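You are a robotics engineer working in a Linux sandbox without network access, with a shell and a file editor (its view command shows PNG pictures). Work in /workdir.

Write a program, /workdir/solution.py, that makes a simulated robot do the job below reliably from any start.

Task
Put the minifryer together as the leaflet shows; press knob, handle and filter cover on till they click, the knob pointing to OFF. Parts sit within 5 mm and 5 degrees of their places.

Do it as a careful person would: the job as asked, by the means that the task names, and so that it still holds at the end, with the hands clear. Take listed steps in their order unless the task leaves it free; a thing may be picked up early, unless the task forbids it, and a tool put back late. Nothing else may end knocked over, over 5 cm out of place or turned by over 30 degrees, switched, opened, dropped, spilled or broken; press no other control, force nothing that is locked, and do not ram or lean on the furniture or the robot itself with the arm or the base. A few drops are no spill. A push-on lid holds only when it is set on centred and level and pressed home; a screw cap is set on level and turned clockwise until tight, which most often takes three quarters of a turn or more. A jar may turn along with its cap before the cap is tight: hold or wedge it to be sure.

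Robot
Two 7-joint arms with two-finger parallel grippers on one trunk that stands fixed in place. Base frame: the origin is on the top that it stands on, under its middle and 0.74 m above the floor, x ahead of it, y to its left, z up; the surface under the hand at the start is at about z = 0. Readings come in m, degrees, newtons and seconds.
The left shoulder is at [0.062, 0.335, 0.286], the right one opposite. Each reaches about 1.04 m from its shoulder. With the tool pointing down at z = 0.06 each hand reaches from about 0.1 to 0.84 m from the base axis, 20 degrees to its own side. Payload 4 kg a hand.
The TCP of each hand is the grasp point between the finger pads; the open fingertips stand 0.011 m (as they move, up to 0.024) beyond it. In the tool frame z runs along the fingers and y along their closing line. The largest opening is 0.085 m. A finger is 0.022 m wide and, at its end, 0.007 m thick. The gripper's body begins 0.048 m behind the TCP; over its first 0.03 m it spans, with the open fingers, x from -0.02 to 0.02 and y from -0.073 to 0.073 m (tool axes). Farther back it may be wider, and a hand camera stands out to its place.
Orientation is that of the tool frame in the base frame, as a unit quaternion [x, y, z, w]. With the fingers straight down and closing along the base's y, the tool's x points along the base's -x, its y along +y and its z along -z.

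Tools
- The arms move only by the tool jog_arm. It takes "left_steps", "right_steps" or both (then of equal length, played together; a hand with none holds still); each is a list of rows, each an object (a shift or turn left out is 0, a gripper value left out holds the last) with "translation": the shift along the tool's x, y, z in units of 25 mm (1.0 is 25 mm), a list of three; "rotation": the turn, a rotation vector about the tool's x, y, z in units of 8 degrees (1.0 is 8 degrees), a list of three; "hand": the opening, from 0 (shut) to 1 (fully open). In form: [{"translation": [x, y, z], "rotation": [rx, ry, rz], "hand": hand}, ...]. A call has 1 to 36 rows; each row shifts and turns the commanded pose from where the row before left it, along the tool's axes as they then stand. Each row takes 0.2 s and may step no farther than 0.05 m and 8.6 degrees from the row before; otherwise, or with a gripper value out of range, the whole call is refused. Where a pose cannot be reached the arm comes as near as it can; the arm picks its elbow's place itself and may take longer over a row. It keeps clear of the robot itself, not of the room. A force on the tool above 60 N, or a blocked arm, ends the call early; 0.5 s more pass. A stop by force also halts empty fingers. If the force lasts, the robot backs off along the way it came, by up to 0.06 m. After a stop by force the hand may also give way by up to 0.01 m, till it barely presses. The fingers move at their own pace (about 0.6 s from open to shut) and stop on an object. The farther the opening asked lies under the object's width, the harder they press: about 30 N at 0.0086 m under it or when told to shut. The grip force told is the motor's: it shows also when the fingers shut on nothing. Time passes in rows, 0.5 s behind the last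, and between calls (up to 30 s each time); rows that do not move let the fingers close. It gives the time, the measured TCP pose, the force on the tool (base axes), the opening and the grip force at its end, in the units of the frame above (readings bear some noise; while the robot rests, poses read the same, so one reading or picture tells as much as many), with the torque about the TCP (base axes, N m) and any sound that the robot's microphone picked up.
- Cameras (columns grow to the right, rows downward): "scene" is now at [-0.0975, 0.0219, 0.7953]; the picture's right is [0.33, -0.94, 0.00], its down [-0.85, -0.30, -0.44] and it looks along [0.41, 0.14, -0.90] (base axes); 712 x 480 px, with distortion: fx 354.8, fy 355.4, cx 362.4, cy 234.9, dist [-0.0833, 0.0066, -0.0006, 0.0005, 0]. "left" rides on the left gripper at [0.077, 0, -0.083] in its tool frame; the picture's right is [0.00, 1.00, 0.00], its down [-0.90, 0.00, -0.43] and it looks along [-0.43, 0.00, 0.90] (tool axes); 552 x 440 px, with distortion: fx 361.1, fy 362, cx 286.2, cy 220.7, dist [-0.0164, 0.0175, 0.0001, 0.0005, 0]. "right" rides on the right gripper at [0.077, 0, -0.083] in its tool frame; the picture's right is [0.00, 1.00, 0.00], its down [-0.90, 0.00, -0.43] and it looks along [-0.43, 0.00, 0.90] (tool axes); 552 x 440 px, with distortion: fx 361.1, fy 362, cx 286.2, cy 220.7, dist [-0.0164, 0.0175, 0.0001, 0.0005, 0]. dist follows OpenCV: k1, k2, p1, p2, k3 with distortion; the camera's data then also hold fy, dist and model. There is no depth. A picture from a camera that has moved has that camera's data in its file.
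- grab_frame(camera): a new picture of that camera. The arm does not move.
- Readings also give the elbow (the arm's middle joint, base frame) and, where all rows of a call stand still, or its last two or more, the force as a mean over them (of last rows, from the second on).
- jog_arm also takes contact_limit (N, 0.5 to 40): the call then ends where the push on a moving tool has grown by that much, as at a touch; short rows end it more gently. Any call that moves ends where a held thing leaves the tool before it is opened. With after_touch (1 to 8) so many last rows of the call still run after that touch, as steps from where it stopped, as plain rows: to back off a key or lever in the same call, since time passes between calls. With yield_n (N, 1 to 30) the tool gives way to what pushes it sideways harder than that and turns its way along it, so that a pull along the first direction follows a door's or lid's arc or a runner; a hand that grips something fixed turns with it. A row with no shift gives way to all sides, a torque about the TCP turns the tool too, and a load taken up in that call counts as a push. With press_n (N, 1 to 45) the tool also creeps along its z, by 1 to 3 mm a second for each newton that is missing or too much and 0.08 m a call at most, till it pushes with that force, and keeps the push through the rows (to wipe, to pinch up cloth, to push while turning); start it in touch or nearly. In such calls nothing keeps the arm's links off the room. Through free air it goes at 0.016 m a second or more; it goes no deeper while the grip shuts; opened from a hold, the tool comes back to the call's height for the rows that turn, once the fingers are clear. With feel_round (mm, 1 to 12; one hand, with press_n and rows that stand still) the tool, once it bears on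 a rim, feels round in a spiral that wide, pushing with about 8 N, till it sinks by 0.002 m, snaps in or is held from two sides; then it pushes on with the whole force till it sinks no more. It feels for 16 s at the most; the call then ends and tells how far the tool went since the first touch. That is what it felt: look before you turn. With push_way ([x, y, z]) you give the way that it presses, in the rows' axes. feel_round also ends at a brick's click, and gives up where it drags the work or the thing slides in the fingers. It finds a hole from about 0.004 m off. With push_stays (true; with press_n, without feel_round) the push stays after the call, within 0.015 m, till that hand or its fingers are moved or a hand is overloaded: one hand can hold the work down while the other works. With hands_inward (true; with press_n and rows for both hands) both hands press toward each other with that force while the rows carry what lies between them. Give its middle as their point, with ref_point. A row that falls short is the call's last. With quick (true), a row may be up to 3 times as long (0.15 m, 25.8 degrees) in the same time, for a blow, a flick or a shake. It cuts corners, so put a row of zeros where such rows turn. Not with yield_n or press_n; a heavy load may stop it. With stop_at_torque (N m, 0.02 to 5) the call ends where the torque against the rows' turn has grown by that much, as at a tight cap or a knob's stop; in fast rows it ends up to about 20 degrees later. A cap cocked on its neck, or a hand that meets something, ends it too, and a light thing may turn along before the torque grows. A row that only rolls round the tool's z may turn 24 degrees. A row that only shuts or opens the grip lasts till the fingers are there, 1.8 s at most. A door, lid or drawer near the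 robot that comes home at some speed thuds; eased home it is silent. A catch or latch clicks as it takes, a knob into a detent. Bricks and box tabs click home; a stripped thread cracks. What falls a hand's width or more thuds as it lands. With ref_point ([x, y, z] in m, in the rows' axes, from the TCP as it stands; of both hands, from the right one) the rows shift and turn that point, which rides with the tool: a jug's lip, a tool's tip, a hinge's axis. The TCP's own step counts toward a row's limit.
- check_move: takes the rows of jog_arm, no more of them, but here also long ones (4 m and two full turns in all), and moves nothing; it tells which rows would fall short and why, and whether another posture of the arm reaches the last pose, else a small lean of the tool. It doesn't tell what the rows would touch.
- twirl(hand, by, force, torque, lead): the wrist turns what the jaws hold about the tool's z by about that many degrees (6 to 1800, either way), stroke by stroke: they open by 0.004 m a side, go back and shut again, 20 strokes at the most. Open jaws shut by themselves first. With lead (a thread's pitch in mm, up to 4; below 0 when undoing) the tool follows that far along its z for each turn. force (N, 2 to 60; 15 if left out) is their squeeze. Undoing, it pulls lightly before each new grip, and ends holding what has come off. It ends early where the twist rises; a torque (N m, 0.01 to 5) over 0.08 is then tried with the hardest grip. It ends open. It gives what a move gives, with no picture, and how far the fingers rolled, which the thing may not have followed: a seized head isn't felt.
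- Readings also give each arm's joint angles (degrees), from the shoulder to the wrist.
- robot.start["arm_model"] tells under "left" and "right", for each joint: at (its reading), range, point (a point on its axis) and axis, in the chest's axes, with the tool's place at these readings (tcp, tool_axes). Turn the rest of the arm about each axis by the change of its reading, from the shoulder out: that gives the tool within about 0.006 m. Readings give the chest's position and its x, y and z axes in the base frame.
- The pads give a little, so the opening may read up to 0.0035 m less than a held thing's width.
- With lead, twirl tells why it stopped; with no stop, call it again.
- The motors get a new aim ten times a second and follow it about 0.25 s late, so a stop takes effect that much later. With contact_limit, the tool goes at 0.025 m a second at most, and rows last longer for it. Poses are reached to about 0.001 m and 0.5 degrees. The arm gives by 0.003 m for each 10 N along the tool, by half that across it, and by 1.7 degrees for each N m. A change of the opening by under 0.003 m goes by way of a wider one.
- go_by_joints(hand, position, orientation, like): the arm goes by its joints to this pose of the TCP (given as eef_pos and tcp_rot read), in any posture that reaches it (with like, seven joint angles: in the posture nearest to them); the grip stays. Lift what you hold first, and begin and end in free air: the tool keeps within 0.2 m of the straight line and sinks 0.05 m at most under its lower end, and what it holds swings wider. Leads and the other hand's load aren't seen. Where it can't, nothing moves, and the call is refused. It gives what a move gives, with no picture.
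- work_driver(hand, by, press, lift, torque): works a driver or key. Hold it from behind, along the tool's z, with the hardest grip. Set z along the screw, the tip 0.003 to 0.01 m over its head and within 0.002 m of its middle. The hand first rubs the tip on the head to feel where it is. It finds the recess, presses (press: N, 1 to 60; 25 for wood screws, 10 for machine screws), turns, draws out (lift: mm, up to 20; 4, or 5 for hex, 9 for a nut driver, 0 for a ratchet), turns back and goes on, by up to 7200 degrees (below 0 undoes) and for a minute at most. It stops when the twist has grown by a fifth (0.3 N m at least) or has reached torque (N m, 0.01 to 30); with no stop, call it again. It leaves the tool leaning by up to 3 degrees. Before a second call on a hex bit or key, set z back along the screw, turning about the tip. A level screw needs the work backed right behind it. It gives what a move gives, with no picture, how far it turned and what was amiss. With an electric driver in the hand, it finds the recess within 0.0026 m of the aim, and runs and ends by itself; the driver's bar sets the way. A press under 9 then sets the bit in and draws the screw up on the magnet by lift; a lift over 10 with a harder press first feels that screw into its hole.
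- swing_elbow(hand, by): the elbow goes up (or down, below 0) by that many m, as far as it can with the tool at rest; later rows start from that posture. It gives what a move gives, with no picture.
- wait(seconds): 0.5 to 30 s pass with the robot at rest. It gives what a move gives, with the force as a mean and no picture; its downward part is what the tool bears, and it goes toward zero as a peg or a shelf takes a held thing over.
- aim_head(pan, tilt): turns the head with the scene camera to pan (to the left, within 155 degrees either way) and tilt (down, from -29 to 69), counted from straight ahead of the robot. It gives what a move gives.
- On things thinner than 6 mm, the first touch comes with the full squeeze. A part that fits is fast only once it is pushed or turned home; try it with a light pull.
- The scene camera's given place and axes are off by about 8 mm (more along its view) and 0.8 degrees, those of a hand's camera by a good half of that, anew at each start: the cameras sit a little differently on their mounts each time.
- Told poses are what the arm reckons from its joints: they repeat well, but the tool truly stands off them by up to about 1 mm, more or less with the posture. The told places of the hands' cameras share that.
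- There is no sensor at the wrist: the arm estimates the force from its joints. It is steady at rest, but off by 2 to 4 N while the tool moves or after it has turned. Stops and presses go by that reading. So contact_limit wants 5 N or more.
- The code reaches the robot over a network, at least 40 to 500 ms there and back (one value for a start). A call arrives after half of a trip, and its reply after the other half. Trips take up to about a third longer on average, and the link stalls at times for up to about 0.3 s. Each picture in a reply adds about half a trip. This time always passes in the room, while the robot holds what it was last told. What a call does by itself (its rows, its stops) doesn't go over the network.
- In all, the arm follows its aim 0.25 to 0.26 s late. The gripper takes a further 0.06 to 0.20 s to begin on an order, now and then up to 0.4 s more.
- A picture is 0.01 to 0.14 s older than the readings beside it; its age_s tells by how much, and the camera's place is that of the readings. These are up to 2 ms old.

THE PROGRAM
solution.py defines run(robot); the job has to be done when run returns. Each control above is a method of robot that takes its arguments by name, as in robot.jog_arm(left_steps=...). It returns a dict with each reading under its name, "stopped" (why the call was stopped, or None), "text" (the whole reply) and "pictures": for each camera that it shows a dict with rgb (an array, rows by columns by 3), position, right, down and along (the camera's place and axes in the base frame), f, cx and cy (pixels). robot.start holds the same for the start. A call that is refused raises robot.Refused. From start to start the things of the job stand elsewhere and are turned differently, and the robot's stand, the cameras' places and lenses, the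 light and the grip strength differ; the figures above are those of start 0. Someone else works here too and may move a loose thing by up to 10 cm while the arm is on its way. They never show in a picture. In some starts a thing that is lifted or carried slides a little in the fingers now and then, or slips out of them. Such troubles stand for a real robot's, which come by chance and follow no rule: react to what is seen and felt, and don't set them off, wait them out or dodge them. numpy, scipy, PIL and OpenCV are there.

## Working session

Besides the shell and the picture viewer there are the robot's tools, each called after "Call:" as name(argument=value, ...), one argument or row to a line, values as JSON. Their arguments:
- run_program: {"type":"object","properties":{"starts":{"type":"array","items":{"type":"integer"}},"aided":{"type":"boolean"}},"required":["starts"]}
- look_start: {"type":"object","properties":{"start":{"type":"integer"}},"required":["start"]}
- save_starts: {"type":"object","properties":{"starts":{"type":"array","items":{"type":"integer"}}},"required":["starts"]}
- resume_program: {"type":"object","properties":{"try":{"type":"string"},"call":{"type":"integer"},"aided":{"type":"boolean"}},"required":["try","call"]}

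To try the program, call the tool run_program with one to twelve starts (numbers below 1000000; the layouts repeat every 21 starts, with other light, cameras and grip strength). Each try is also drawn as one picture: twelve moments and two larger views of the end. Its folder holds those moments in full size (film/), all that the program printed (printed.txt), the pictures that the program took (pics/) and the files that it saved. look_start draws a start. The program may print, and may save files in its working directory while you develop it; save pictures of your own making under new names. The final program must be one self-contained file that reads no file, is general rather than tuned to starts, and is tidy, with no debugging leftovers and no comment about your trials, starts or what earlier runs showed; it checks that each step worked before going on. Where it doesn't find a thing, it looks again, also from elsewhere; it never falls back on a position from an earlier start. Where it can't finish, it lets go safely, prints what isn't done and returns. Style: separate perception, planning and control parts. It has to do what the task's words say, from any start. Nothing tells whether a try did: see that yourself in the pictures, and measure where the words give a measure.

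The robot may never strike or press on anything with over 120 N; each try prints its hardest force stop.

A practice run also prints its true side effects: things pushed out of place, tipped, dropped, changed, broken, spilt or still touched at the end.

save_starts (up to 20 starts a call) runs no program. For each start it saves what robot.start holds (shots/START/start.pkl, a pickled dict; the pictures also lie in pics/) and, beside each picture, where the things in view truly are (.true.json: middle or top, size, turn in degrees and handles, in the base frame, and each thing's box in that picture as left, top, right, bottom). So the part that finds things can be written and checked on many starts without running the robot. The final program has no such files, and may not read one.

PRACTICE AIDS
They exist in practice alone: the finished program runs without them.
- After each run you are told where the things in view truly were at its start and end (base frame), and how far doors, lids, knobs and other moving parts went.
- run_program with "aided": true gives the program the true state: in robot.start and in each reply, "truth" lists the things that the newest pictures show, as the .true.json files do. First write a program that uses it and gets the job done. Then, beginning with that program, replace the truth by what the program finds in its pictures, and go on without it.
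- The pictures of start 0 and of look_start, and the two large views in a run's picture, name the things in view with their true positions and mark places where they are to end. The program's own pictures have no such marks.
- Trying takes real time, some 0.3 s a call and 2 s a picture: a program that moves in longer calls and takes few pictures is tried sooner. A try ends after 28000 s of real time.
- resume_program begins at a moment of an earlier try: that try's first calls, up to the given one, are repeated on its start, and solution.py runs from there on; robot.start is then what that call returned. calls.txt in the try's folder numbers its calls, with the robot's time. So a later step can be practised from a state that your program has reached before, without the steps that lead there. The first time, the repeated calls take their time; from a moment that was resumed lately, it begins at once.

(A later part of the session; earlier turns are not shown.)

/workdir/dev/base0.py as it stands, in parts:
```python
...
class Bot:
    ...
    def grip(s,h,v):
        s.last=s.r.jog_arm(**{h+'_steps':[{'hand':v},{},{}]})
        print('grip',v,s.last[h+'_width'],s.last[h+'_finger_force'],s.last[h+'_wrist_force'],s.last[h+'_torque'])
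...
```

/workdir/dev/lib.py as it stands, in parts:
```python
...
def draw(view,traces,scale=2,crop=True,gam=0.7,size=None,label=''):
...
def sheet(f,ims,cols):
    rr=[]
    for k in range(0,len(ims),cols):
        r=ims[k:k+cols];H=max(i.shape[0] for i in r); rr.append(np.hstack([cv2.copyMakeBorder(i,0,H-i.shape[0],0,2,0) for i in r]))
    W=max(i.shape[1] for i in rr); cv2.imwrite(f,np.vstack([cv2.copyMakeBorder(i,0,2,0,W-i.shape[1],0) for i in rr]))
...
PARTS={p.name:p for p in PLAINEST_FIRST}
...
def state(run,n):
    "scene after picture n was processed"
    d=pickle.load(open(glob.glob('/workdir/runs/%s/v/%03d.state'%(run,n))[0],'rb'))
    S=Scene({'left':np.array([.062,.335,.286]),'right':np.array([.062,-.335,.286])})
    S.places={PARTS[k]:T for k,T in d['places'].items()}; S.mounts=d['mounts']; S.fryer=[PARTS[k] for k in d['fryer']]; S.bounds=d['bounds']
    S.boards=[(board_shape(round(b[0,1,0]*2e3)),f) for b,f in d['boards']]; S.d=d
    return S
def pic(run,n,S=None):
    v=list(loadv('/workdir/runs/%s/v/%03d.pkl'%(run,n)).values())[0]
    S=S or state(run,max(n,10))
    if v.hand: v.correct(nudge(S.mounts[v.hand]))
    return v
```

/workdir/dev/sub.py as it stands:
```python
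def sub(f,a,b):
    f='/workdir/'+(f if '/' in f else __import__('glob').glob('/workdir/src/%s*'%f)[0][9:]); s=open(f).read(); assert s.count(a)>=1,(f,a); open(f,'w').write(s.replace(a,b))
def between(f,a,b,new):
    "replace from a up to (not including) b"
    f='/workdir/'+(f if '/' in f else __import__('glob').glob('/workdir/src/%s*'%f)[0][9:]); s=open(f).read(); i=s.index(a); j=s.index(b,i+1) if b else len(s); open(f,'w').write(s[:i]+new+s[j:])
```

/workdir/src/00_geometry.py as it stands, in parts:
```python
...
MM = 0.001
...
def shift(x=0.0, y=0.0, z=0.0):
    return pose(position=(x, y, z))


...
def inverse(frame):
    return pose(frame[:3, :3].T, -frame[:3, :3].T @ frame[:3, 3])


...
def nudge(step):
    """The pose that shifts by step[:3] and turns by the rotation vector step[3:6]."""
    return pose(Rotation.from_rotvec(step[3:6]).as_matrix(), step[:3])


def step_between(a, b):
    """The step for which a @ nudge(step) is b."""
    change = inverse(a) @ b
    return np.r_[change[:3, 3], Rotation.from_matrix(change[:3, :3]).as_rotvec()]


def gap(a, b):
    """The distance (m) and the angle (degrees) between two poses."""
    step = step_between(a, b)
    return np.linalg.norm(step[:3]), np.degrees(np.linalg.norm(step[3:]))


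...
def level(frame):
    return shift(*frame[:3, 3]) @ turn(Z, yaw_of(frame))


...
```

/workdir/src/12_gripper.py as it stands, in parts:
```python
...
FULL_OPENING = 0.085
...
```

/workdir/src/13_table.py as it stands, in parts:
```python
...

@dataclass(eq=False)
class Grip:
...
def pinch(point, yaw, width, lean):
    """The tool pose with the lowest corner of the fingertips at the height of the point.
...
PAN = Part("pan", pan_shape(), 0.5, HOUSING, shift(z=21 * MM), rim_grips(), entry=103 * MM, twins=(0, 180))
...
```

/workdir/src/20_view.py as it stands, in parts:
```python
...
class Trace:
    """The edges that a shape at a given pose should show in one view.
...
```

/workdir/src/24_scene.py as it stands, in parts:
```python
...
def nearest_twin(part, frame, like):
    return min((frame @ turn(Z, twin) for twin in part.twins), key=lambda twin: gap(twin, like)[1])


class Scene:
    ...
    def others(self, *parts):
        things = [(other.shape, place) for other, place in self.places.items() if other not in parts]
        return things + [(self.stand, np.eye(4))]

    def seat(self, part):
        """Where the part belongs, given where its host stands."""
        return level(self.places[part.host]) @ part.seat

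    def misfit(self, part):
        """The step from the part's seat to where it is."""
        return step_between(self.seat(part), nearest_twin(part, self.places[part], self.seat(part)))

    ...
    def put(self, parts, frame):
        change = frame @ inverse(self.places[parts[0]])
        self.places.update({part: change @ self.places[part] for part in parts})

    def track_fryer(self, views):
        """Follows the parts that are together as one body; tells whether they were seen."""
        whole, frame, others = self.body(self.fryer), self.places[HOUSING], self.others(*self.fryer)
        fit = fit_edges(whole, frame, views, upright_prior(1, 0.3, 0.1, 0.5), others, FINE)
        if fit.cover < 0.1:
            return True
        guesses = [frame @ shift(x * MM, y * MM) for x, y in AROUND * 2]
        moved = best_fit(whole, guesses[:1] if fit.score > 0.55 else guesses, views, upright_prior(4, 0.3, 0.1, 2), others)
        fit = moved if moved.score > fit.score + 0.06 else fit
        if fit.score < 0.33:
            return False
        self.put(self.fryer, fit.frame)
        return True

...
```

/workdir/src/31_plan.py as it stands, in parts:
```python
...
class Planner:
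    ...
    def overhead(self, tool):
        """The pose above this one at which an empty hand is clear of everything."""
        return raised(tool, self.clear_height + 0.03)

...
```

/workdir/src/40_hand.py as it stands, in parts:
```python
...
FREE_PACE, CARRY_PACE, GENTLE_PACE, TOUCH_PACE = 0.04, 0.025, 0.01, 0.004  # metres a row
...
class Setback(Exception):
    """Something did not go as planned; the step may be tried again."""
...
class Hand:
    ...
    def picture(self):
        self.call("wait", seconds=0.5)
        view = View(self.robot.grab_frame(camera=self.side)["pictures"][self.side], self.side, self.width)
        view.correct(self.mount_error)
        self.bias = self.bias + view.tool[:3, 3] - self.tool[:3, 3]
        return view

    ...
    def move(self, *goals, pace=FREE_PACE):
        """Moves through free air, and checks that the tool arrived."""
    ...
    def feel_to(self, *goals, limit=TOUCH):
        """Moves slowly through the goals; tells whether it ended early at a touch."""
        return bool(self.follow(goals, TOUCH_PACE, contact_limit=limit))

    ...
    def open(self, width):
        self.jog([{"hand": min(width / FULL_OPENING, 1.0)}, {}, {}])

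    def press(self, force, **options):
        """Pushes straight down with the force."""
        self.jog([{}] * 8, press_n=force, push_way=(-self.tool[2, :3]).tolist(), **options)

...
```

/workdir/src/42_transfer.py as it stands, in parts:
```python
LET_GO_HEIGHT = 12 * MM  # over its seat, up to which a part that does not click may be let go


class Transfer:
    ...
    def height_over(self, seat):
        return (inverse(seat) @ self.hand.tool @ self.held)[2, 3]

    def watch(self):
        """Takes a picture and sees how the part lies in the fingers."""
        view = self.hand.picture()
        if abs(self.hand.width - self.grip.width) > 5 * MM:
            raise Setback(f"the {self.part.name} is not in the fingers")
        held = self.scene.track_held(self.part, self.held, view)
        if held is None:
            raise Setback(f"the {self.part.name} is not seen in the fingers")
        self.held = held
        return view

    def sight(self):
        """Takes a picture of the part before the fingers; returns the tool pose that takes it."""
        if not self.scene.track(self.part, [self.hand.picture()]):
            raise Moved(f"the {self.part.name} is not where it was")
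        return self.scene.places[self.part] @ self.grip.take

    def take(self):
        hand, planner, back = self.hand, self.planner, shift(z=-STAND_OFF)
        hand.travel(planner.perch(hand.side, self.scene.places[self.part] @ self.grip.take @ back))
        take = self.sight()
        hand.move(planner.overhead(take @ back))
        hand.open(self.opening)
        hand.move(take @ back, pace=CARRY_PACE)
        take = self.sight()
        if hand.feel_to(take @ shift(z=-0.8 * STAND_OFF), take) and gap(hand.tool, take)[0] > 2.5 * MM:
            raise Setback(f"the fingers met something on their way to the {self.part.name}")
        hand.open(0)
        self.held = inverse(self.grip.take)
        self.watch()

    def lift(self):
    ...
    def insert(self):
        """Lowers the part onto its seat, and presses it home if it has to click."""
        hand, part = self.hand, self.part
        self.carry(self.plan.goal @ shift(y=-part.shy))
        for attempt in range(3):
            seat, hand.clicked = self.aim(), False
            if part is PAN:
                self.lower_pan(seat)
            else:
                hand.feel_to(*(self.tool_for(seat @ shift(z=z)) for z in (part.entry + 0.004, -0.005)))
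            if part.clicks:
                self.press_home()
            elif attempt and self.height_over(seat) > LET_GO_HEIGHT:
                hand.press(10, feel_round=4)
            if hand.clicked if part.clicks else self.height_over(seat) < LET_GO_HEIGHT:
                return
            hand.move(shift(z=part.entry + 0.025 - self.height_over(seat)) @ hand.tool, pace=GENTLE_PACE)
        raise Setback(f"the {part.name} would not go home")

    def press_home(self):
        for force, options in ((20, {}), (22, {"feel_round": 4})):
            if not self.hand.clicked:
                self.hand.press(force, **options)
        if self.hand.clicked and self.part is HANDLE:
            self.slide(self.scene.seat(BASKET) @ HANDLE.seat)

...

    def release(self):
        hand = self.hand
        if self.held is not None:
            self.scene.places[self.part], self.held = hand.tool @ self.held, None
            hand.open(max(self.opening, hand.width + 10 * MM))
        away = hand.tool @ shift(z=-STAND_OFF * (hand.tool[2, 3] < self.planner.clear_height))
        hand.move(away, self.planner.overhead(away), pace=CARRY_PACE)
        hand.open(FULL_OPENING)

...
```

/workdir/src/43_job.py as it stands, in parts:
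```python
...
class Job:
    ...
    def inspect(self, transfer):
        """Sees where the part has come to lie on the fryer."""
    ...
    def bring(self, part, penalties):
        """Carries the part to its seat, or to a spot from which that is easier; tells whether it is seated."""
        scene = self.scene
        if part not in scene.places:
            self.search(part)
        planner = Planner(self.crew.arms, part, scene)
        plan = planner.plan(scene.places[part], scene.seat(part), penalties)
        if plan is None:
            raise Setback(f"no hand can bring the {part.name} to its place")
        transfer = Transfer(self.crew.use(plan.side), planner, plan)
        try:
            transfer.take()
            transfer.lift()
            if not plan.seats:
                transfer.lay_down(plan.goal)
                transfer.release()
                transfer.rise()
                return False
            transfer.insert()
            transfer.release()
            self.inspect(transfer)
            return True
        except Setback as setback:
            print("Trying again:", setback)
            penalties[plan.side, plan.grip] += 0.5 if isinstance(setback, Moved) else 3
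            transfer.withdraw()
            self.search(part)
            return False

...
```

```bash
cd /workdir/dev; cat > held.py <<'EOF'
# held.py run part size n... : crops round a part, raw and with its edges
from lib import *
run,p,size=sys.argv[1],PARTS[sys.argv[2]],int(sys.argv[3]); a=[];b=[]
for n in map(int,sys.argv[4:]):
    S=state(run,max(n,10)); v=pic(run,n,S); t=Trace(v,p.shape,S.places[p],S.others(p))
    b.append(draw(v,[t],size=size)); t.index=t.index[:0]; a.append(draw(v,[t],size=size))
sheet('/tmp/s.png',a+b,len(a))
EOF
python held.py 018_start63 filter 380 80 81 82 83 84
```

```text
Traceback (most recent call last):
  File "/workdir/dev/held.py", line 5, in <module>
    S=state(run,max(n,10)); v=pic(run,n,S); t=Trace(v,p.shape,S.places[p],S.others(p))
                                                              ~~~~~~~~^^^
KeyError: Part(name='filter', shape=<lib.Shape object at 0x7f8934934380>, threshold=0.55, host=Part(name='lid', shape=<lib.Shape object at 0x7f8934934160>, threshold=0.6, host=Part(name='housing', shape=<lib.Shape object at 0x7f8935353770>, threshold=0.48, host=None, seat=None, grips=(), entry=0.0, drop=0.0, twins=(0,), lookalike=90, clicks=False, shy=0.0), seat=array([[1.   , 0.   , 0.   , 0.   ],
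       [0.   , 1.   , 0.   , 0.   ],
       [0.   , 0.   , 1.   , 0.114],
       [0.   , 0.   , 0.   , 1.   ]]), grips=[Grip(take=array([[-0.64278761,  0.        ,  0.76604444, -0.01873284],
       [ 0.        ,  1.        ,  0.        , -0.008     ],
       [-0.76604444,  0.        , -0.64278761,  0.05514521],
       [ 0.        ,  0.        ,  0.        ,  1.        ]]), hold=array([[-0.64278761,  0.        ,  0.76604444, -0.01873284],
       [ 0.        ,  1.        ,  0.        , -0.008     ],
       [-0.76604444,  0.        , -0.64278761,  0.05514521],
       [ 0.        ,  0.        ,  0.        ,  1.        ]]), leave=array([[-0.64278761,  0.        ,  0.76604444, -0.01873284],
       [ 0.        ,  1.        ,  0.        , -0.008     ],
       [-0.76604444,  0.        , -0.64278761,  0.05514521],
       [ 0.        ,  0.        ,  0.        ,  1.        ]]), width=0.016, cost=8.65051903114187, play=0.006, seats=False), Grip(take=array([[-0.76604444,  0.        ,  0.64278761, -0.01571872],
       [ 0.        ,  1.        ,  0.        , -0.008     ],
       [-0.64278761,  0.        , -0.76604444,  0.0568035 ],
       [ 0.        ,  0.        ,  0.        ,  1.        ]]), hold=array([[-0.76604444,  0.        ,  0.64278761, -0.01571872],
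       [ 0.        ,  1.        ,  0.        , -0.008     ],
       [-0.64278761,  0.        , -0.76604444,  0.0568035 ],
       [ 0.        ,  0.        ,  0.        ,  1.        ]]), leave=array([[-0.76604444,  0.        ,  0.64278761, -0.01571872],
       [ 0.        ,  1.        ,  0.        , -0.008     ],
       [-0.64278761,  0.        , -0.76604444,  0.0568035 ],
       [ 0.        ,  0.        ,  0.        ,  1.        ]]), width=0.016, cost=5.536332179930796, play=0.006, seats=False), Grip(take=array([[-0.8660254 ,  0.        ,  0.5       , -0.01222699],
       [ 0.        ,  1.        ,  0.        , -0.008     ],
       [-0.5       ,  0.        , -0.8660254 ,  0.05767777],
       [ 0.        ,  0.        ,  0.        ,  1.        ]]), hold=array([[-0.8660254 ,  0.        ,  0.5       , -0.01222699],
       [ 0.        ,  1.        ,  0.        , -0.008     ],
       [-0.5       ,  0.        , -0.8660254 ,  0.05767777],
       [ 0.        ,  0.        ,  0.        ,  1.        ]]), leave=array([[-0.8660254 ,  0.        ,  0.5       , -0.01222699],
       [ 0.        ,  1.        ,  0.        , -0.008     ],
       [-0.5       ,  0.        , -0.8660254 ,  0.05767777],
       [ 0.        ,  0.        ,  0.        ,  1.        ]]), width=0.016, cost=3.1141868512110724, play=0.006, seats=True), Grip(take=array([[-0.93969262,  0.        ,  0.34202014, -0.00836375],
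       [ 0.        ,  1.        ,  0.        , -0.008     ],
       [-0.34202014,  0.        , -0.93969262,  0.05774145],
       [ 0.        ,  0.        ,  0.        ,  1.        ]]), hold=array([[-0.93969262,  0.        ,  0.34202014, -0.00836375],
       [ 0.        ,  1.        ,  0.        , -0.008     ],
       [-0.34202014,  0.        , -0.93969262,  0.05774145],
       [ 0.        ,  0.        ,  0.        ,  1.        ]]), leave=array([[-0.93969262,  0.        ,  0.34202014, -0.00836375],
       [ 0.        ,  1.        ,  0.        , -0.008     ],
       [-0.34202014,  0.        , -0.93969262,  0.05774145],
       [ 0.        ,  0.        ,  0.        ,  1.        ]]), width=0.016, cost=1.384083044982699, play=0.006, seats=True), Grip(take=array([[-0.98480775,  0.        ,  0.17364818, -0.00424639],
       [ 0.        ,  1.        ,  0.        , -0.008     ],
       [-0.17364818,  0.        , -0.98480775,  0.0569926 ],
       [ 0.        ,  0.        ,  0.        ,  1.        ]]), hold=array([[-0.98480775,  0.        ,  0.17364818, -0.00424639],
       [ 0.        ,  1.        ,  0.        , -0.008     ],
       [-0.17364818,  0.        , -0.98480775,  0.0569926 ],
       [ 0.        ,  0.        ,  0.        ,  1.        ]]), leave=array([[-0.98480775,  0.        ,  0.17364818, -0.00424639],
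       [ 0.        ,  1.        ,  0.        , -0.008     ],
       [-0.17364818,  0.        , -0.98480775,  0.0569926 ],
       [ 0.        ,  0.        ,  0.        ,  1.        ]]), width=0.016, cost=0.34602076124567477, play=0.006, seats=True), Grip(take=array([[-1.        ,  0.        ,  0.        ,  0.        ],
       [ 0.        ,  1.        ,  0.        , -0.008     ],
       [-0.        ,  0.        , -1.        ,  0.05545398],
       [ 0.        ,  0.        ,  0.        ,  1.        ]]), hold=array([[-1.        ,  0.        ,  0.        ,  0.        ],
       [ 0.        ,  1.        ,  0.        , -0.008     ],
       [-0.        ,  0.        , -1.        ,  0.05545398],
       [ 0.        ,  0.        ,  0.        ,  1.        ]]), leave=array([[-1.        ,  0.        ,  0.        ,  0.        ],
       [ 0.        ,  1.        ,  0.        , -0.008     ],
       [-0.        ,  0.        , -1.        ,  0.05545398],
       [ 0.        ,  0.        ,  0.        ,  1.        ]]), width=0.016, cost=0.0, play=0.006, seats=True), Grip(take=array([[-0.98480775,  0.        , -0.17364818,  0.00424639],
       [ 0.        ,  1.        ,  0.        , -0.008     ],
       [ 0.17364818,  0.        , -0.98480775,  0.0569926 ],
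       [ 0.        ,  0.        ,  0.        ,  1.        ]]), hold=array([[-0.98480775,  0.        , -0.17364818,  0.00424639],
       [ 0.        ,  1.        ,  0.        , -0.008     ],
       [ 0.17364818,  0.        , -0.98480775,  0.0569926 ],
       [ 0.        ,  0.        ,  0.        ,  1.        ]]), leave=array([[-0.98480775,  0.        , -0.17364818,  0.00424639],
       [ 0.        ,  1.        ,  0.        , -0.008     ],
       [ 0.17364818,  0.        , -0.98480775,  0.0569926 ],
       [ 0.        ,  0.        ,  0.        ,  1.        ]]), width=0.016, cost=0.34602076124567477, play=0.006, seats=True), Grip(take=array([[-0.93969262,  0.        , -0.34202014,  0.00836375],
       [ 0.        ,  1.        ,  0.        , -0.008     ],
       [ 0.34202014,  0.        , -0.93969262,  0.05774145],
       [ 0.        ,  0.        ,  0.        ,  1.        ]]), hold=array([[-0.93969262,  0.        , -0.34202014,  0.00836375],
       [ 0.        ,  1.        ,  0.        , -0.008     ],
       [ 0.34202014,  0.        , -0.93969262,  0.05774145],
       [ 0.        ,  0.        ,  0.        ,  1.        ]]), leave=array([[-0.93969262,  0.        , -0.34202014,  0.00836375],
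       [ 0.        ,  1.        ,  0.        , -0.008     ],
       [ 0.34202014,  0.        , -0.93969262,  0.05774145],
       [ 0.        ,  0.        ,  0.        ,  1.        ]]), width=0.016, cost=1.384083044982699, play=0.006, seats=True), Grip(take=array([[-0.8660254 ,  0.        , -0.5       ,  0.01222699],
       [ 0.        ,  1.        ,  0.        , -0.008     ],
       [ 0.5       ,  0.        , -0.8660254 ,  0.05767777],
       [ 0.        ,  0.        ,  0.        ,  1.        ]]), hold=array([[-0.8660254 ,  0.        , -0.5       ,  0.01222699],
       [ 0.        ,  1.        ,  0.        , -0.008     ],
       [ 0.5       ,  0.        , -0.8660254 ,  0.05767777],
       [ 0.        ,  0.        ,  0.        ,  1.        ]]), leave=array([[-0.8660254 ,  0.        , -0.5       ,  0.01222699],
       [ 0.        ,  1.        ,  0.        , -0.008     ],
       [ 0.5       ,  0.        , -0.8660254 ,  0.05767777],
       [ 0.        ,  0.        ,  0.        ,  1.        ]]), width=0.016, cost=3.1141868512110724, play=0.006, seats=True), Grip(take=array([[-0.76604444,  0.        , -0.64278761,  0.01571872],
       [ 0.        ,  1.        ,  0.        , -0.008     ],
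       [ 0.64278761,  0.        , -0.76604444,  0.0568035 ],
       [ 0.        ,  0.        ,  0.        ,  1.        ]]), hold=array([[-0.76604444,  0.        , -0.64278761,  0.01571872],
       [ 0.        ,  1.        ,  0.        , -0.008     ],
       [ 0.64278761,  0.        , -0.76604444,  0.0568035 ],
       [ 0.        ,  0.        ,  0.        ,  1.        ]]), leave=array([[-0.76604444,  0.        , -0.64278761,  0.01571872],
       [ 0.        ,  1.        ,  0.        , -0.008     ],
       [ 0.64278761,  0.        , -0.76604444,  0.0568035 ],
       [ 0.        ,  0.        ,  0.        ,  1.        ]]), width=0.016, cost=5.536332179930796, play=0.006, seats=False), Grip(take=array([[-0.64278761,  0.        , -0.76604444,  0.01873284],
       [ 0.        ,  1.        ,  0.        , -0.008     ],
       [ 0.76604444,  0.        , -0.64278761,  0.05514521],
       [ 0.        ,  0.        ,  0.        ,  1.        ]]), hold=array([[-0.64278761,  0.        , -0.76604444,  0.01873284],
       [ 0.        ,  1.        ,  0.        , -0.008     ],
       [ 0.76604444,  0.        , -0.64278761,  0.05514521],
       [ 0.        ,  0.        ,  0.        ,  1.        ]]), leave=array([[-0.64278761,  0.        , -0.76604444,  0.01873284],
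       [ 0.        ,  1.        ,  0.        , -0.008     ],
       [ 0.76604444,  0.        , -0.64278761,  0.05514521],
       [ 0.        ,  0.        ,  0.        ,  1.        ]]), width=0.016, cost=8.65051903114187, play=0.006, seats=False), Grip(take=array([[ 0.64278761, -0.        , -0.76604444,  0.01873284],
       [-0.        , -1.        ,  0.        , -0.008     ],
       [-0.76604444,  0.        , -0.64278761,  0.05514521],
       [ 0.        ,  0.        ,  0.        ,  1.        ]]), hold=array([[ 0.64278761, -0.        , -0.76604444,  0.01873284],
       [-0.        , -1.        ,  0.        , -0.008     ],
       [-0.76604444,  0.        , -0.64278761,  0.05514521],
       [ 0.        ,  0.        ,  0.        ,  1.        ]]), leave=array([[ 0.64278761, -0.        , -0.76604444,  0.01873284],
       [-0.        , -1.        ,  0.        , -0.008     ],
       [-0.76604444,  0.        , -0.64278761,  0.05514521],
       [ 0.        ,  0.        ,  0.        ,  1.        ]]), width=0.016, cost=8.65051903114187, play=0.006, seats=False), Grip(take=array([[ 0.76604444, -0.        , -0.64278761,  0.01571872],
       [-0.        , -1.        ,  0.        , -0.008     ],
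       [-0.64278761,  0.        , -0.76604444,  0.0568035 ],
       [ 0.        ,  0.        ,  0.        ,  1.        ]]), hold=array([[ 0.76604444, -0.        , -0.64278761,  0.01571872],
       [-0.        , -1.        ,  0.        , -0.008     ],
       [-0.64278761,  0.        , -0.76604444,  0.0568035 ],
       [ 0.        ,  0.        ,  0.        ,  1.        ]]), leave=array([[ 0.76604444, -0.        , -0.64278761,  0.01571872],
       [-0.        , -1.        ,  0.        , -0.008     ],
       [-0.64278761,  0.        , -0.76604444,  0.0568035 ],
       [ 0.        ,  0.        ,  0.        ,  1.        ]]), width=0.016, cost=5.536332179930796, play=0.006, seats=False), Grip(take=array([[ 0.8660254 , -0.        , -0.5       ,  0.01222699],
       [-0.        , -1.        ,  0.        , -0.008     ],
       [-0.5       ,  0.        , -0.8660254 ,  0.05767777],
       [ 0.        ,  0.        ,  0.        ,  1.        ]]), hold=array([[ 0.8660254 , -0.        , -0.5       ,  0.01222699],
       [-0.        , -1.        ,  0.        , -0.008     ],
       [-0.5       ,  0.        , -0.8660254 ,  0.05767777],
       [ 0.        ,  0.        ,  0.        ,  1.        ]]), leave=array([[ 0.8660254 , -0.        , -0.5       ,  0.01222699],
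       [-0.        , -1.        ,  0.        , -0.008     ],
       [-0.5       ,  0.        , -0.8660254 ,  0.05767777],
       [ 0.        ,  0.        ,  0.        ,  1.        ]]), width=0.016, cost=3.1141868512110724, play=0.006, seats=True), Grip(take=array([[ 0.93969262, -0.        , -0.34202014,  0.00836375],
       [-0.        , -1.        ,  0.        , -0.008     ],
       [-0.34202014,  0.        , -0.93969262,  0.05774145],
       [ 0.        ,  0.        ,  0.        ,  1.        ]]), hold=array([[ 0.93969262, -0.        , -0.34202014,  0.00836375],
       [-0.        , -1.        ,  0.        , -0.008     ],
       [-0.34202014,  0.        , -0.93969262,  0.05774145],
       [ 0.        ,  0.        ,  0.        ,  1.        ]]), leave=array([[ 0.93969262, -0.        , -0.34202014,  0.00836375],
       [-0.        , -1.        ,  0.        , -0.008     ],
       [-0.34202014,  0.        , -0.93969262,  0.05774145],
       [ 0.        ,  0.        ,  0.        ,  1.        ]]), width=0.016, cost=1.384083044982699, play=0.006, seats=True), Grip(take=array([[ 0.98480775, -0.        , -0.17364818,  0.00424639],
       [-0.        , -1.        ,  0.        , -0.008     ],
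       [-0.17364818,  0.        , -0.98480775,  0.0569926 ],
       [ 0.        ,  0.        ,  0.        ,  1.        ]]), hold=array([[ 0.98480775, -0.        , -0.17364818,  0.00424639],
       [-0.        , -1.        ,  0.        , -0.008     ],
       [-0.17364818,  0.        , -0.98480775,  0.0569926 ],
       [ 0.        ,  0.        ,  0.        ,  1.        ]]), leave=array([[ 0.98480775, -0.        , -0.17364818,  0.00424639],
       [-0.        , -1.        ,  0.        , -0.008     ],
       [-0.17364818,  0.        , -0.98480775,  0.0569926 ],
       [ 0.        ,  0.        ,  0.        ,  1.        ]]), width=0.016, cost=0.34602076124567477, play=0.006, seats=True), Grip(take=array([[ 1.        , -0.        , -0.        ,  0.        ],
       [-0.        , -1.        ,  0.        , -0.008     ],
       [-0.        ,  0.        , -1.        ,  0.05545398],
       [ 0.        ,  0.        ,  0.        ,  1.        ]]), hold=array([[ 1.        , -0.        , -0.        ,  0.        ],
       [-0.        , -1.        ,  0.        , -0.008     ],
       [-0.        ,  0.        , -1.        ,  0.05545398],
       [ 0.        ,  0.        ,  0.        ,  1.        ]]), leave=array([[ 1.        , -0.        , -0.        ,  0.        ],
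       [-0.        , -1.        ,  0.        , -0.008     ],
       [-0.        ,  0.        , -1.        ,  0.05545398],
       [ 0.        ,  0.        ,  0.        ,  1.        ]]), width=0.016, cost=0.0, play=0.006, seats=True), Grip(take=array([[ 0.98480775, -0.        ,  0.17364818, -0.00424639],
       [-0.        , -1.        , -0.        , -0.008     ],
       [ 0.17364818,  0.        , -0.98480775,  0.0569926 ],
       [ 0.        ,  0.        ,  0.        ,  1.        ]]), hold=array([[ 0.98480775, -0.        ,  0.17364818, -0.00424639],
< truncated lines 165-441 >
...      ,  0.        ],
       [-0.34202014,  0.        , -0.93969262,  0.02842891],
       [ 0.        ,  0.        ,  0.        ,  1.        ]]), width=0.037, cost=3.384083044982699, play=0.006, seats=True), Grip(take=array([[-0.98480775,  0.        ,  0.17364818, -0.00400384],
       [ 0.        ,  1.        ,  0.        ,  0.        ],
       [-0.17364818,  0.        , -0.98480775,  0.02761704],
       [ 0.        ,  0.        ,  0.        ,  1.        ]]), hold=array([[-0.98480775,  0.        ,  0.17364818, -0.00400384],
       [ 0.        ,  1.        ,  0.        ,  0.        ],
       [-0.17364818,  0.        , -0.98480775,  0.02761704],
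       [ 0.        ,  0.        ,  0.        ,  1.        ]]), leave=array([[-0.98480775,  0.        ,  0.17364818, -0.00400384],
       [ 0.        ,  1.        ,  0.        ,  0.        ],
       [-0.17364818,  0.        , -0.98480775,  0.02761704],
       [ 0.        ,  0.        ,  0.        ,  1.        ]]), width=0.037, cost=2.3460207612456747, play=0.006, seats=True), Grip(take=array([[-1.       ,  0.       ,  0.       ,  0.       ],
       [ 0.       ,  1.       ,  0.       ,  0.       ],
       [-0.       ,  0.       , -1.       ,  0.0260572],
       [ 0.       ,  0.       ,  0.       ,  1.       ]]), hold=array([[-1.       ,  0.       ,  0.       ,  0.       ],
       [ 0.       ,  1.       ,  0.       ,  0.       ],
       [-0.       ,  0.       , -1.       ,  0.0260572],
       [ 0.       ,  0.       ,  0.       ,  1.       ]]), leave=array([[-1.       ,  0.       ,  0.       ,  0.       ],
       [ 0.       ,  1.       ,  0.       ,  0.       ],
       [-0.       ,  0.       , -1.       ,  0.0260572],
       [ 0.       ,  0.       ,  0.       ,  1.       ]]), width=0.037, cost=2.0, play=0.006, seats=True), Grip(take=array([[-0.98480775,  0.        , -0.17364818,  0.00400384],
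       [ 0.        ,  1.        ,  0.        ,  0.        ],
       [ 0.17364818,  0.        , -0.98480775,  0.02761704],
       [ 0.        ,  0.        ,  0.        ,  1.        ]]), hold=array([[-0.98480775,  0.        , -0.17364818,  0.00400384],
       [ 0.        ,  1.        ,  0.        ,  0.        ],
       [ 0.17364818,  0.        , -0.98480775,  0.02761704],
       [ 0.        ,  0.        ,  0.        ,  1.        ]]), leave=array([[-0.98480775,  0.        , -0.17364818,  0.00400384],
       [ 0.        ,  1.        ,  0.        ,  0.        ],
       [ 0.17364818,  0.        , -0.98480775,  0.02761704],
       [ 0.        ,  0.        ,  0.        ,  1.        ]]), width=0.037, cost=2.3460207612456747, play=0.006, seats=True), Grip(take=array([[-0.93969262,  0.        , -0.34202014,  0.00788603],
       [ 0.        ,  1.        ,  0.        ,  0.        ],
       [ 0.34202014,  0.        , -0.93969262,  0.02842891],
       [ 0.        ,  0.        ,  0.        ,  1.        ]]), hold=array([[-0.93969262,  0.        , -0.34202014,  0.00788603],
       [ 0.        ,  1.        ,  0.        ,  0.        ],
       [ 0.34202014,  0.        , -0.93969262,  0.02842891],
       [ 0.        ,  0.        ,  0.        ,  1.        ]]), leave=array([[-0.93969262,  0.        , -0.34202014,  0.00788603],
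       [ 0.        ,  1.        ,  0.        ,  0.        ],
       [ 0.34202014,  0.        , -0.93969262,  0.02842891],
       [ 0.        ,  0.        ,  0.        ,  1.        ]]), width=0.037, cost=3.384083044982699, play=0.006, seats=True), Grip(take=array([[-0.8660254 ,  0.        , -0.5       ,  0.0115286 ],
       [ 0.        ,  1.        ,  0.        ,  0.        ],
       [ 0.5       ,  0.        , -0.8660254 ,  0.02846812],
       [ 0.        ,  0.        ,  0.        ,  1.        ]]), hold=array([[-0.8660254 ,  0.        , -0.5       ,  0.0115286 ],
       [ 0.        ,  1.        ,  0.        ,  0.        ],
       [ 0.5       ,  0.        , -0.8660254 ,  0.02846812],
       [ 0.        ,  0.        ,  0.        ,  1.        ]]), leave=array([[-0.8660254 ,  0.        , -0.5       ,  0.0115286 ],
       [ 0.        ,  1.        ,  0.        ,  0.        ],
       [ 0.5       ,  0.        , -0.8660254 ,  0.02846812],
       [ 0.        ,  0.        ,  0.        ,  1.        ]]), width=0.037, cost=5.114186851211072, play=0.006, seats=False), Grip(take=array([[-0.76604444,  0.        , -0.64278761,  0.01482088],
       [ 0.        ,  1.        ,  0.        ,  0.        ],
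       [ 0.64278761,  0.        , -0.76604444,  0.02773351],
       [ 0.        ,  0.        ,  0.        ,  1.        ]]), hold=array([[-0.76604444,  0.        , -0.64278761,  0.01482088],
       [ 0.        ,  1.        ,  0.        ,  0.        ],
       [ 0.64278761,  0.        , -0.76604444,  0.02773351],
       [ 0.        ,  0.        ,  0.        ,  1.        ]]), leave=array([[-0.76604444,  0.        , -0.64278761,  0.01482088],
       [ 0.        ,  1.        ,  0.        ,  0.        ],
       [ 0.64278761,  0.        , -0.76604444,  0.02773351],
       [ 0.        ,  0.        ,  0.        ,  1.        ]]), width=0.037, cost=7.536332179930796, play=0.006, seats=False), Grip(take=array([[-0.64278761,  0.        , -0.76604444,  0.01766284],
       [ 0.        ,  1.        ,  0.        ,  0.        ],
       [ 0.76604444,  0.        , -0.64278761,  0.02624737],
       [ 0.        ,  0.        ,  0.        ,  1.        ]]), hold=array([[-0.64278761,  0.        , -0.76604444,  0.01766284],
       [ 0.        ,  1.        ,  0.        ,  0.        ],
       [ 0.76604444,  0.        , -0.64278761,  0.02624737],
       [ 0.        ,  0.        ,  0.        ,  1.        ]]), leave=array([[-0.64278761,  0.        , -0.76604444,  0.01766284],
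       [ 0.        ,  1.        ,  0.        ,  0.        ],
       [ 0.76604444,  0.        , -0.64278761,  0.02624737],
       [ 0.        ,  0.        ,  0.        ,  1.        ]]), width=0.037, cost=10.65051903114187, play=0.006, seats=False), Grip(take=array([[ 0.64278761, -0.        , -0.76604444,  0.01766284],
       [-0.        , -1.        ,  0.        , -0.        ],
       [-0.76604444,  0.        , -0.64278761,  0.02624737],
       [ 0.        ,  0.        ,  0.        ,  1.        ]]), hold=array([[ 0.64278761, -0.        , -0.76604444,  0.01766284],
       [-0.        , -1.        ,  0.        , -0.        ],
       [-0.76604444,  0.        , -0.64278761,  0.02624737],
       [ 0.        ,  0.        ,  0.        ,  1.        ]]), leave=array([[ 0.64278761, -0.        , -0.76604444,  0.01766284],
       [-0.        , -1.        ,  0.        , -0.        ],
       [-0.76604444,  0.        , -0.64278761,  0.02624737],
       [ 0.        ,  0.        ,  0.        ,  1.        ]]), width=0.037, cost=10.65051903114187, play=0.006, seats=False), Grip(take=array([[ 0.76604444, -0.        , -0.64278761,  0.01482088],
       [-0.        , -1.        ,  0.        , -0.        ],
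       [-0.64278761,  0.        , -0.76604444,  0.02773351],
       [ 0.        ,  0.        ,  0.        ,  1.        ]]), hold=array([[ 0.76604444, -0.        , -0.64278761,  0.01482088],
       [-0.        , -1.        ,  0.        , -0.        ],
       [-0.64278761,  0.        , -0.76604444,  0.02773351],
       [ 0.        ,  0.        ,  0.        ,  1.        ]]), leave=array([[ 0.76604444, -0.        , -0.64278761,  0.01482088],
       [-0.        , -1.        ,  0.        , -0.        ],
       [-0.64278761,  0.        , -0.76604444,  0.02773351],
       [ 0.        ,  0.        ,  0.        ,  1.        ]]), width=0.037, cost=7.536332179930796, play=0.006, seats=False), Grip(take=array([[ 0.8660254 , -0.        , -0.5       ,  0.0115286 ],
       [-0.        , -1.        ,  0.        , -0.        ],
       [-0.5       ,  0.        , -0.8660254 ,  0.02846812],
       [ 0.        ,  0.        ,  0.        ,  1.        ]]), hold=array([[ 0.8660254 , -0.        , -0.5       ,  0.0115286 ],
       [-0.        , -1.        ,  0.        , -0.        ],
       [-0.5       ,  0.        , -0.8660254 ,  0.02846812],
       [ 0.        ,  0.        ,  0.        ,  1.        ]]), leave=array([[ 0.8660254 , -0.        , -0.5       ,  0.0115286 ],
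       [-0.        , -1.        ,  0.        , -0.        ],
       [-0.5       ,  0.        , -0.8660254 ,  0.02846812],
       [ 0.        ,  0.        ,  0.        ,  1.        ]]), width=0.037, cost=5.114186851211072, play=0.006, seats=False), Grip(take=array([[ 0.93969262, -0.        , -0.34202014,  0.00788603],
       [-0.        , -1.        ,  0.        , -0.        ],
       [-0.34202014,  0.        , -0.93969262,  0.02842891],
       [ 0.        ,  0.        ,  0.        ,  1.        ]]), hold=array([[ 0.93969262, -0.        , -0.34202014,  0.00788603],
       [-0.        , -1.        ,  0.        , -0.        ],
       [-0.34202014,  0.        , -0.93969262,  0.02842891],
       [ 0.        ,  0.        ,  0.        ,  1.        ]]), leave=array([[ 0.93969262, -0.        , -0.34202014,  0.00788603],
       [-0.        , -1.        ,  0.        , -0.        ],
       [-0.34202014,  0.        , -0.93969262,  0.02842891],
       [ 0.        ,  0.        ,  0.        ,  1.        ]]), width=0.037, cost=3.384083044982699, play=0.006, seats=True), Grip(take=array([[ 0.98480775, -0.        , -0.17364818,  0.00400384],
       [-0.        , -1.        ,  0.        , -0.        ],
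       [-0.17364818,  0.        , -0.98480775,  0.02761704],
       [ 0.        ,  0.        ,  0.        ,  1.        ]]), hold=array([[ 0.98480775, -0.        , -0.17364818,  0.00400384],
       [-0.        , -1.        ,  0.        , -0.        ],
       [-0.17364818,  0.        , -0.98480775,  0.02761704],
       [ 0.        ,  0.        ,  0.        ,  1.        ]]), leave=array([[ 0.98480775, -0.        , -0.17364818,  0.00400384],
       [-0.        , -1.        ,  0.        , -0.        ],
       [-0.17364818,  0.        , -0.98480775,  0.02761704],
       [ 0.        ,  0.        ,  0.        ,  1.        ]]), width=0.037, cost=2.3460207612456747, play=0.006, seats=True), Grip(take=array([[ 1.       , -0.       , -0.       ,  0.       ],
       [-0.       , -1.       ,  0.       ,  0.       ],
       [-0.       ,  0.       , -1.       ,  0.0260572],
       [ 0.       ,  0.       ,  0.       ,  1.       ]]), hold=array([[ 1.       , -0.       , -0.       ,  0.       ],
       [-0.       , -1.       ,  0.       ,  0.       ],
       [-0.       ,  0.       , -1.       ,  0.0260572],
       [ 0.       ,  0.       ,  0.       ,  1.       ]]), leave=array([[ 1.       , -0.       , -0.       ,  0.       ],
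       [-0.       , -1.       ,  0.       ,  0.       ],
       [-0.       ,  0.       , -1.       ,  0.0260572],
       [ 0.       ,  0.       ,  0.       ,  1.       ]]), width=0.037, cost=2.0, play=0.006, seats=True), Grip(take=array([[ 0.98480775, -0.        ,  0.17364818, -0.00400384],
       [-0.        , -1.        , -0.        ,  0.        ],
       [ 0.17364818,  0.        , -0.98480775,  0.02761704],
       [ 0.        ,  0.        ,  0.        ,  1.        ]]), hold=array([[ 0.98480775, -0.        ,  0.17364818, -0.00400384],
       [-0.        , -1.        , -0.        ,  0.        ],
       [ 0.17364818,  0.        , -0.98480775,  0.02761704],
       [ 0.        ,  0.        ,  0.        ,  1.        ]]), leave=array([[ 0.98480775, -0.        ,  0.17364818, -0.00400384],
       [-0.        , -1.        , -0.        ,  0.        ],
       [ 0.17364818,  0.        , -0.98480775,  0.02761704],
       [ 0.        ,  0.        ,  0.        ,  1.        ]]), width=0.037, cost=2.3460207612456747, play=0.006, seats=True), Grip(take=array([[ 0.93969262, -0.        ,  0.34202014, -0.00788603],
       [-0.        , -1.        , -0.        ,  0.        ],
       [ 0.34202014,  0.        , -0.93969262,  0.02842891],
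       [ 0.        ,  0.        ,  0.        ,  1.        ]]), hold=array([[ 0.93969262, -0.        ,  0.34202014, -0.00788603],
       [-0.        , -1.        , -0.        ,  0.        ],
       [ 0.34202014,  0.        , -0.93969262,  0.02842891],
       [ 0.        ,  0.        ,  0.        ,  1.        ]]), leave=array([[ 0.93969262, -0.        ,  0.34202014, -0.00788603],
       [-0.        , -1.        , -0.        ,  0.        ],
       [ 0.34202014,  0.        , -0.93969262,  0.02842891],
       [ 0.        ,  0.        ,  0.        ,  1.        ]]), width=0.037, cost=3.384083044982699, play=0.006, seats=True), Grip(take=array([[ 0.8660254 , -0.        ,  0.5       , -0.0115286 ],
       [-0.        , -1.        , -0.        ,  0.        ],
       [ 0.5       ,  0.        , -0.8660254 ,  0.02846812],
       [ 0.        ,  0.        ,  0.        ,  1.        ]]), hold=array([[ 0.8660254 , -0.        ,  0.5       , -0.0115286 ],
       [-0.        , -1.        , -0.        ,  0.        ],
       [ 0.5       ,  0.        , -0.8660254 ,  0.02846812],
       [ 0.        ,  0.        ,  0.        ,  1.        ]]), leave=array([[ 0.8660254 , -0.        ,  0.5       , -0.0115286 ],
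       [-0.        , -1.        , -0.        ,  0.        ],
       [ 0.5       ,  0.        , -0.8660254 ,  0.02846812],
       [ 0.        ,  0.        ,  0.        ,  1.        ]]), width=0.037, cost=5.114186851211072, play=0.006, seats=False), Grip(take=array([[ 0.76604444, -0.        ,  0.64278761, -0.01482088],
       [-0.        , -1.        , -0.        ,  0.        ],
       [ 0.64278761,  0.        , -0.76604444,  0.02773351],
       [ 0.        ,  0.        ,  0.        ,  1.        ]]), hold=array([[ 0.76604444, -0.        ,  0.64278761, -0.01482088],
       [-0.        , -1.        , -0.        ,  0.        ],
       [ 0.64278761,  0.        , -0.76604444,  0.02773351],
       [ 0.        ,  0.        ,  0.        ,  1.        ]]), leave=array([[ 0.76604444, -0.        ,  0.64278761, -0.01482088],
       [-0.        , -1.        , -0.        ,  0.        ],
       [ 0.64278761,  0.        , -0.76604444,  0.02773351],
       [ 0.        ,  0.        ,  0.        ,  1.        ]]), width=0.037, cost=7.536332179930796, play=0.006, seats=False), Grip(take=array([[ 0.64278761, -0.        ,  0.76604444, -0.01766284],
       [-0.        , -1.        , -0.        ,  0.        ],
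       [ 0.76604444,  0.        , -0.64278761,  0.02624737],
       [ 0.        ,  0.        ,  0.        ,  1.        ]]), hold=array([[ 0.64278761, -0.        ,  0.76604444, -0.01766284],
       [-0.        , -1.        , -0.        ,  0.        ],
       [ 0.76604444,  0.        , -0.64278761,  0.02624737],
       [ 0.        ,  0.        ,  0.        ,  1.        ]]), leave=array([[ 0.64278761, -0.        ,  0.76604444, -0.01766284],
       [-0.        , -1.        , -0.        ,  0.        ],
       [ 0.76604444,  0.        , -0.64278761,  0.02624737],
       [ 0.        ,  0.        ,  0.        ,  1.        ]]), width=0.037, cost=10.65051903114187, play=0.006, seats=False)], entry=0.01, drop=0.006500000000000001, twins=(0, 180), lookalike=90, clicks=False, shy=0.0)
```

View /tmp/s.png

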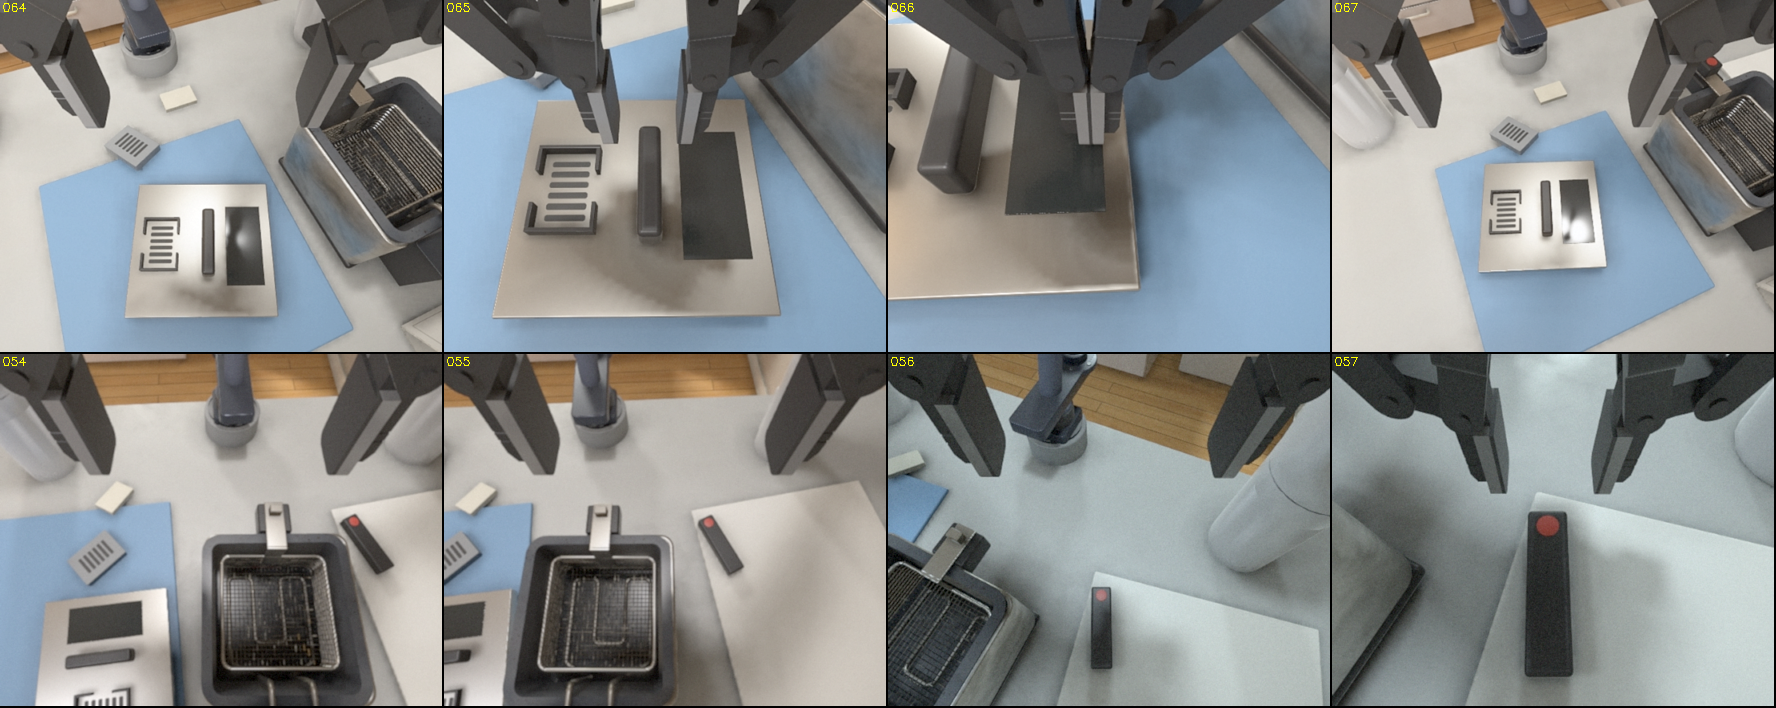

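```bash
cd /workdir/dev; python - <<'EOF'
from sub import *
sub('13','@dataclass(eq=False)','@dataclass(eq=False, repr=False)')
between('24','        change = frame @ inverse(self.places[parts[0]])','    def track_fryer','''        first = self.places[parts[0]]
        self.places.update({part: frame @ nudge(step_between(first, self.places[part])) for part in parts})

''')
sub('24','return level(self.places[part.host]) @ part.seat','return level(self.places[part.host] @ part.seat)')
sub('42','''        hand.open(0)
        self.held = inverse(self.grip.take)
        self.watch()
''','''        take = self.sight()
        if gap(hand.tool, take)[0] > 4 * MM:
            hand.feel_to(take)
        hand.open(0)
        miss = step_between(hand.tool, take)
        self.held = shift(miss[0], 0, miss[2]) @ inverse(self.grip.take)
        self.check_grip()
''')
sub('42','''        view = self.hand.picture()
        if abs(self.hand.width - self.grip.width) > 5 * MM:
            raise Setback(f"the {self.part.name} is not in the fingers")
''','''        view = self.hand.picture()
        self.check_grip()
''')
sub('42','''    def watch(self):''','''    def check_grip(self):
        if abs(self.hand.width - self.grip.width) > 5 * MM:
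            raise Setback(f"the {self.part.name} is not in the fingers")

    def watch(self):''')
sub('42','self.press_home()','self.press_home(seat)')
sub('42','''    def press_home(self):
        for force, options in ((20, {}), (22, {"feel_round": 4})):
            if not self.hand.clicked:
                self.hand.press(force, **options)
''','''    def press_home(self, seat):
        if not self.hand.clicked and self.height_over(seat) < self.part.entry / 2:
            self.hand.press(20)
        if not self.hand.clicked:
            self.hand.press(22, feel_round=4)
''')
sub('42','''    def release(self):''','''    def centre_pan(self):
        """Pushes the pan to the middle of the housing, from inside and with the shut fingertips."""
        hand, place = self.hand, self.scene.places[PAN]
        seat = nearest_twin(PAN, self.scene.seat(PAN), place)
        middle = place @ pinch((0, 0, 88), 90 * np.sign(-self.grip.leave[1, 0]), 0, 0)
        hand.move(self.planner.overhead(middle))
        hand.open(0)
        if not hand.feel_to(shift(z=0.02) @ middle, middle):
            for axis, room, miss in zip(place[:3, :2].T, ROOM_IN_PAN, step_between(place, seat)):
                if abs(miss) > 1.2 * MM:
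                    hand.move(shift(*axis * np.sign(miss) * (room - 6 * MM)) @ middle, pace=CARRY_PACE)
                    hand.feel_to(shift(*axis * (np.sign(miss) * room + miss)) @ middle)
                    hand.move(middle, pace=CARRY_PACE)
        hand.move(self.planner.overhead(middle), pace=CARRY_PACE)
        hand.open(FULL_OPENING)

    def release(self):''')
sub('42','may be let go\n','may be let go\nROOM_IN_PAN = 60.5 * MM, 67.3 * MM  # for the shut fingertips, from its middle along x and y\n')
sub('43','''            self.inspect(transfer)
            return True''','''            self.inspect(transfer)
            for _ in range(2):
                if part is PAN and np.linalg.norm(scene.misfit(PAN)[:2]) > 1.8 * MM:
                    transfer.centre_pan()
                    self.inspect(transfer)
            return True''')
EOF
python held.py 018_start63 filter 380 80 81 82 83 2>&1 | tail -3 | cut -c1-200
```

```text
(no output)
```

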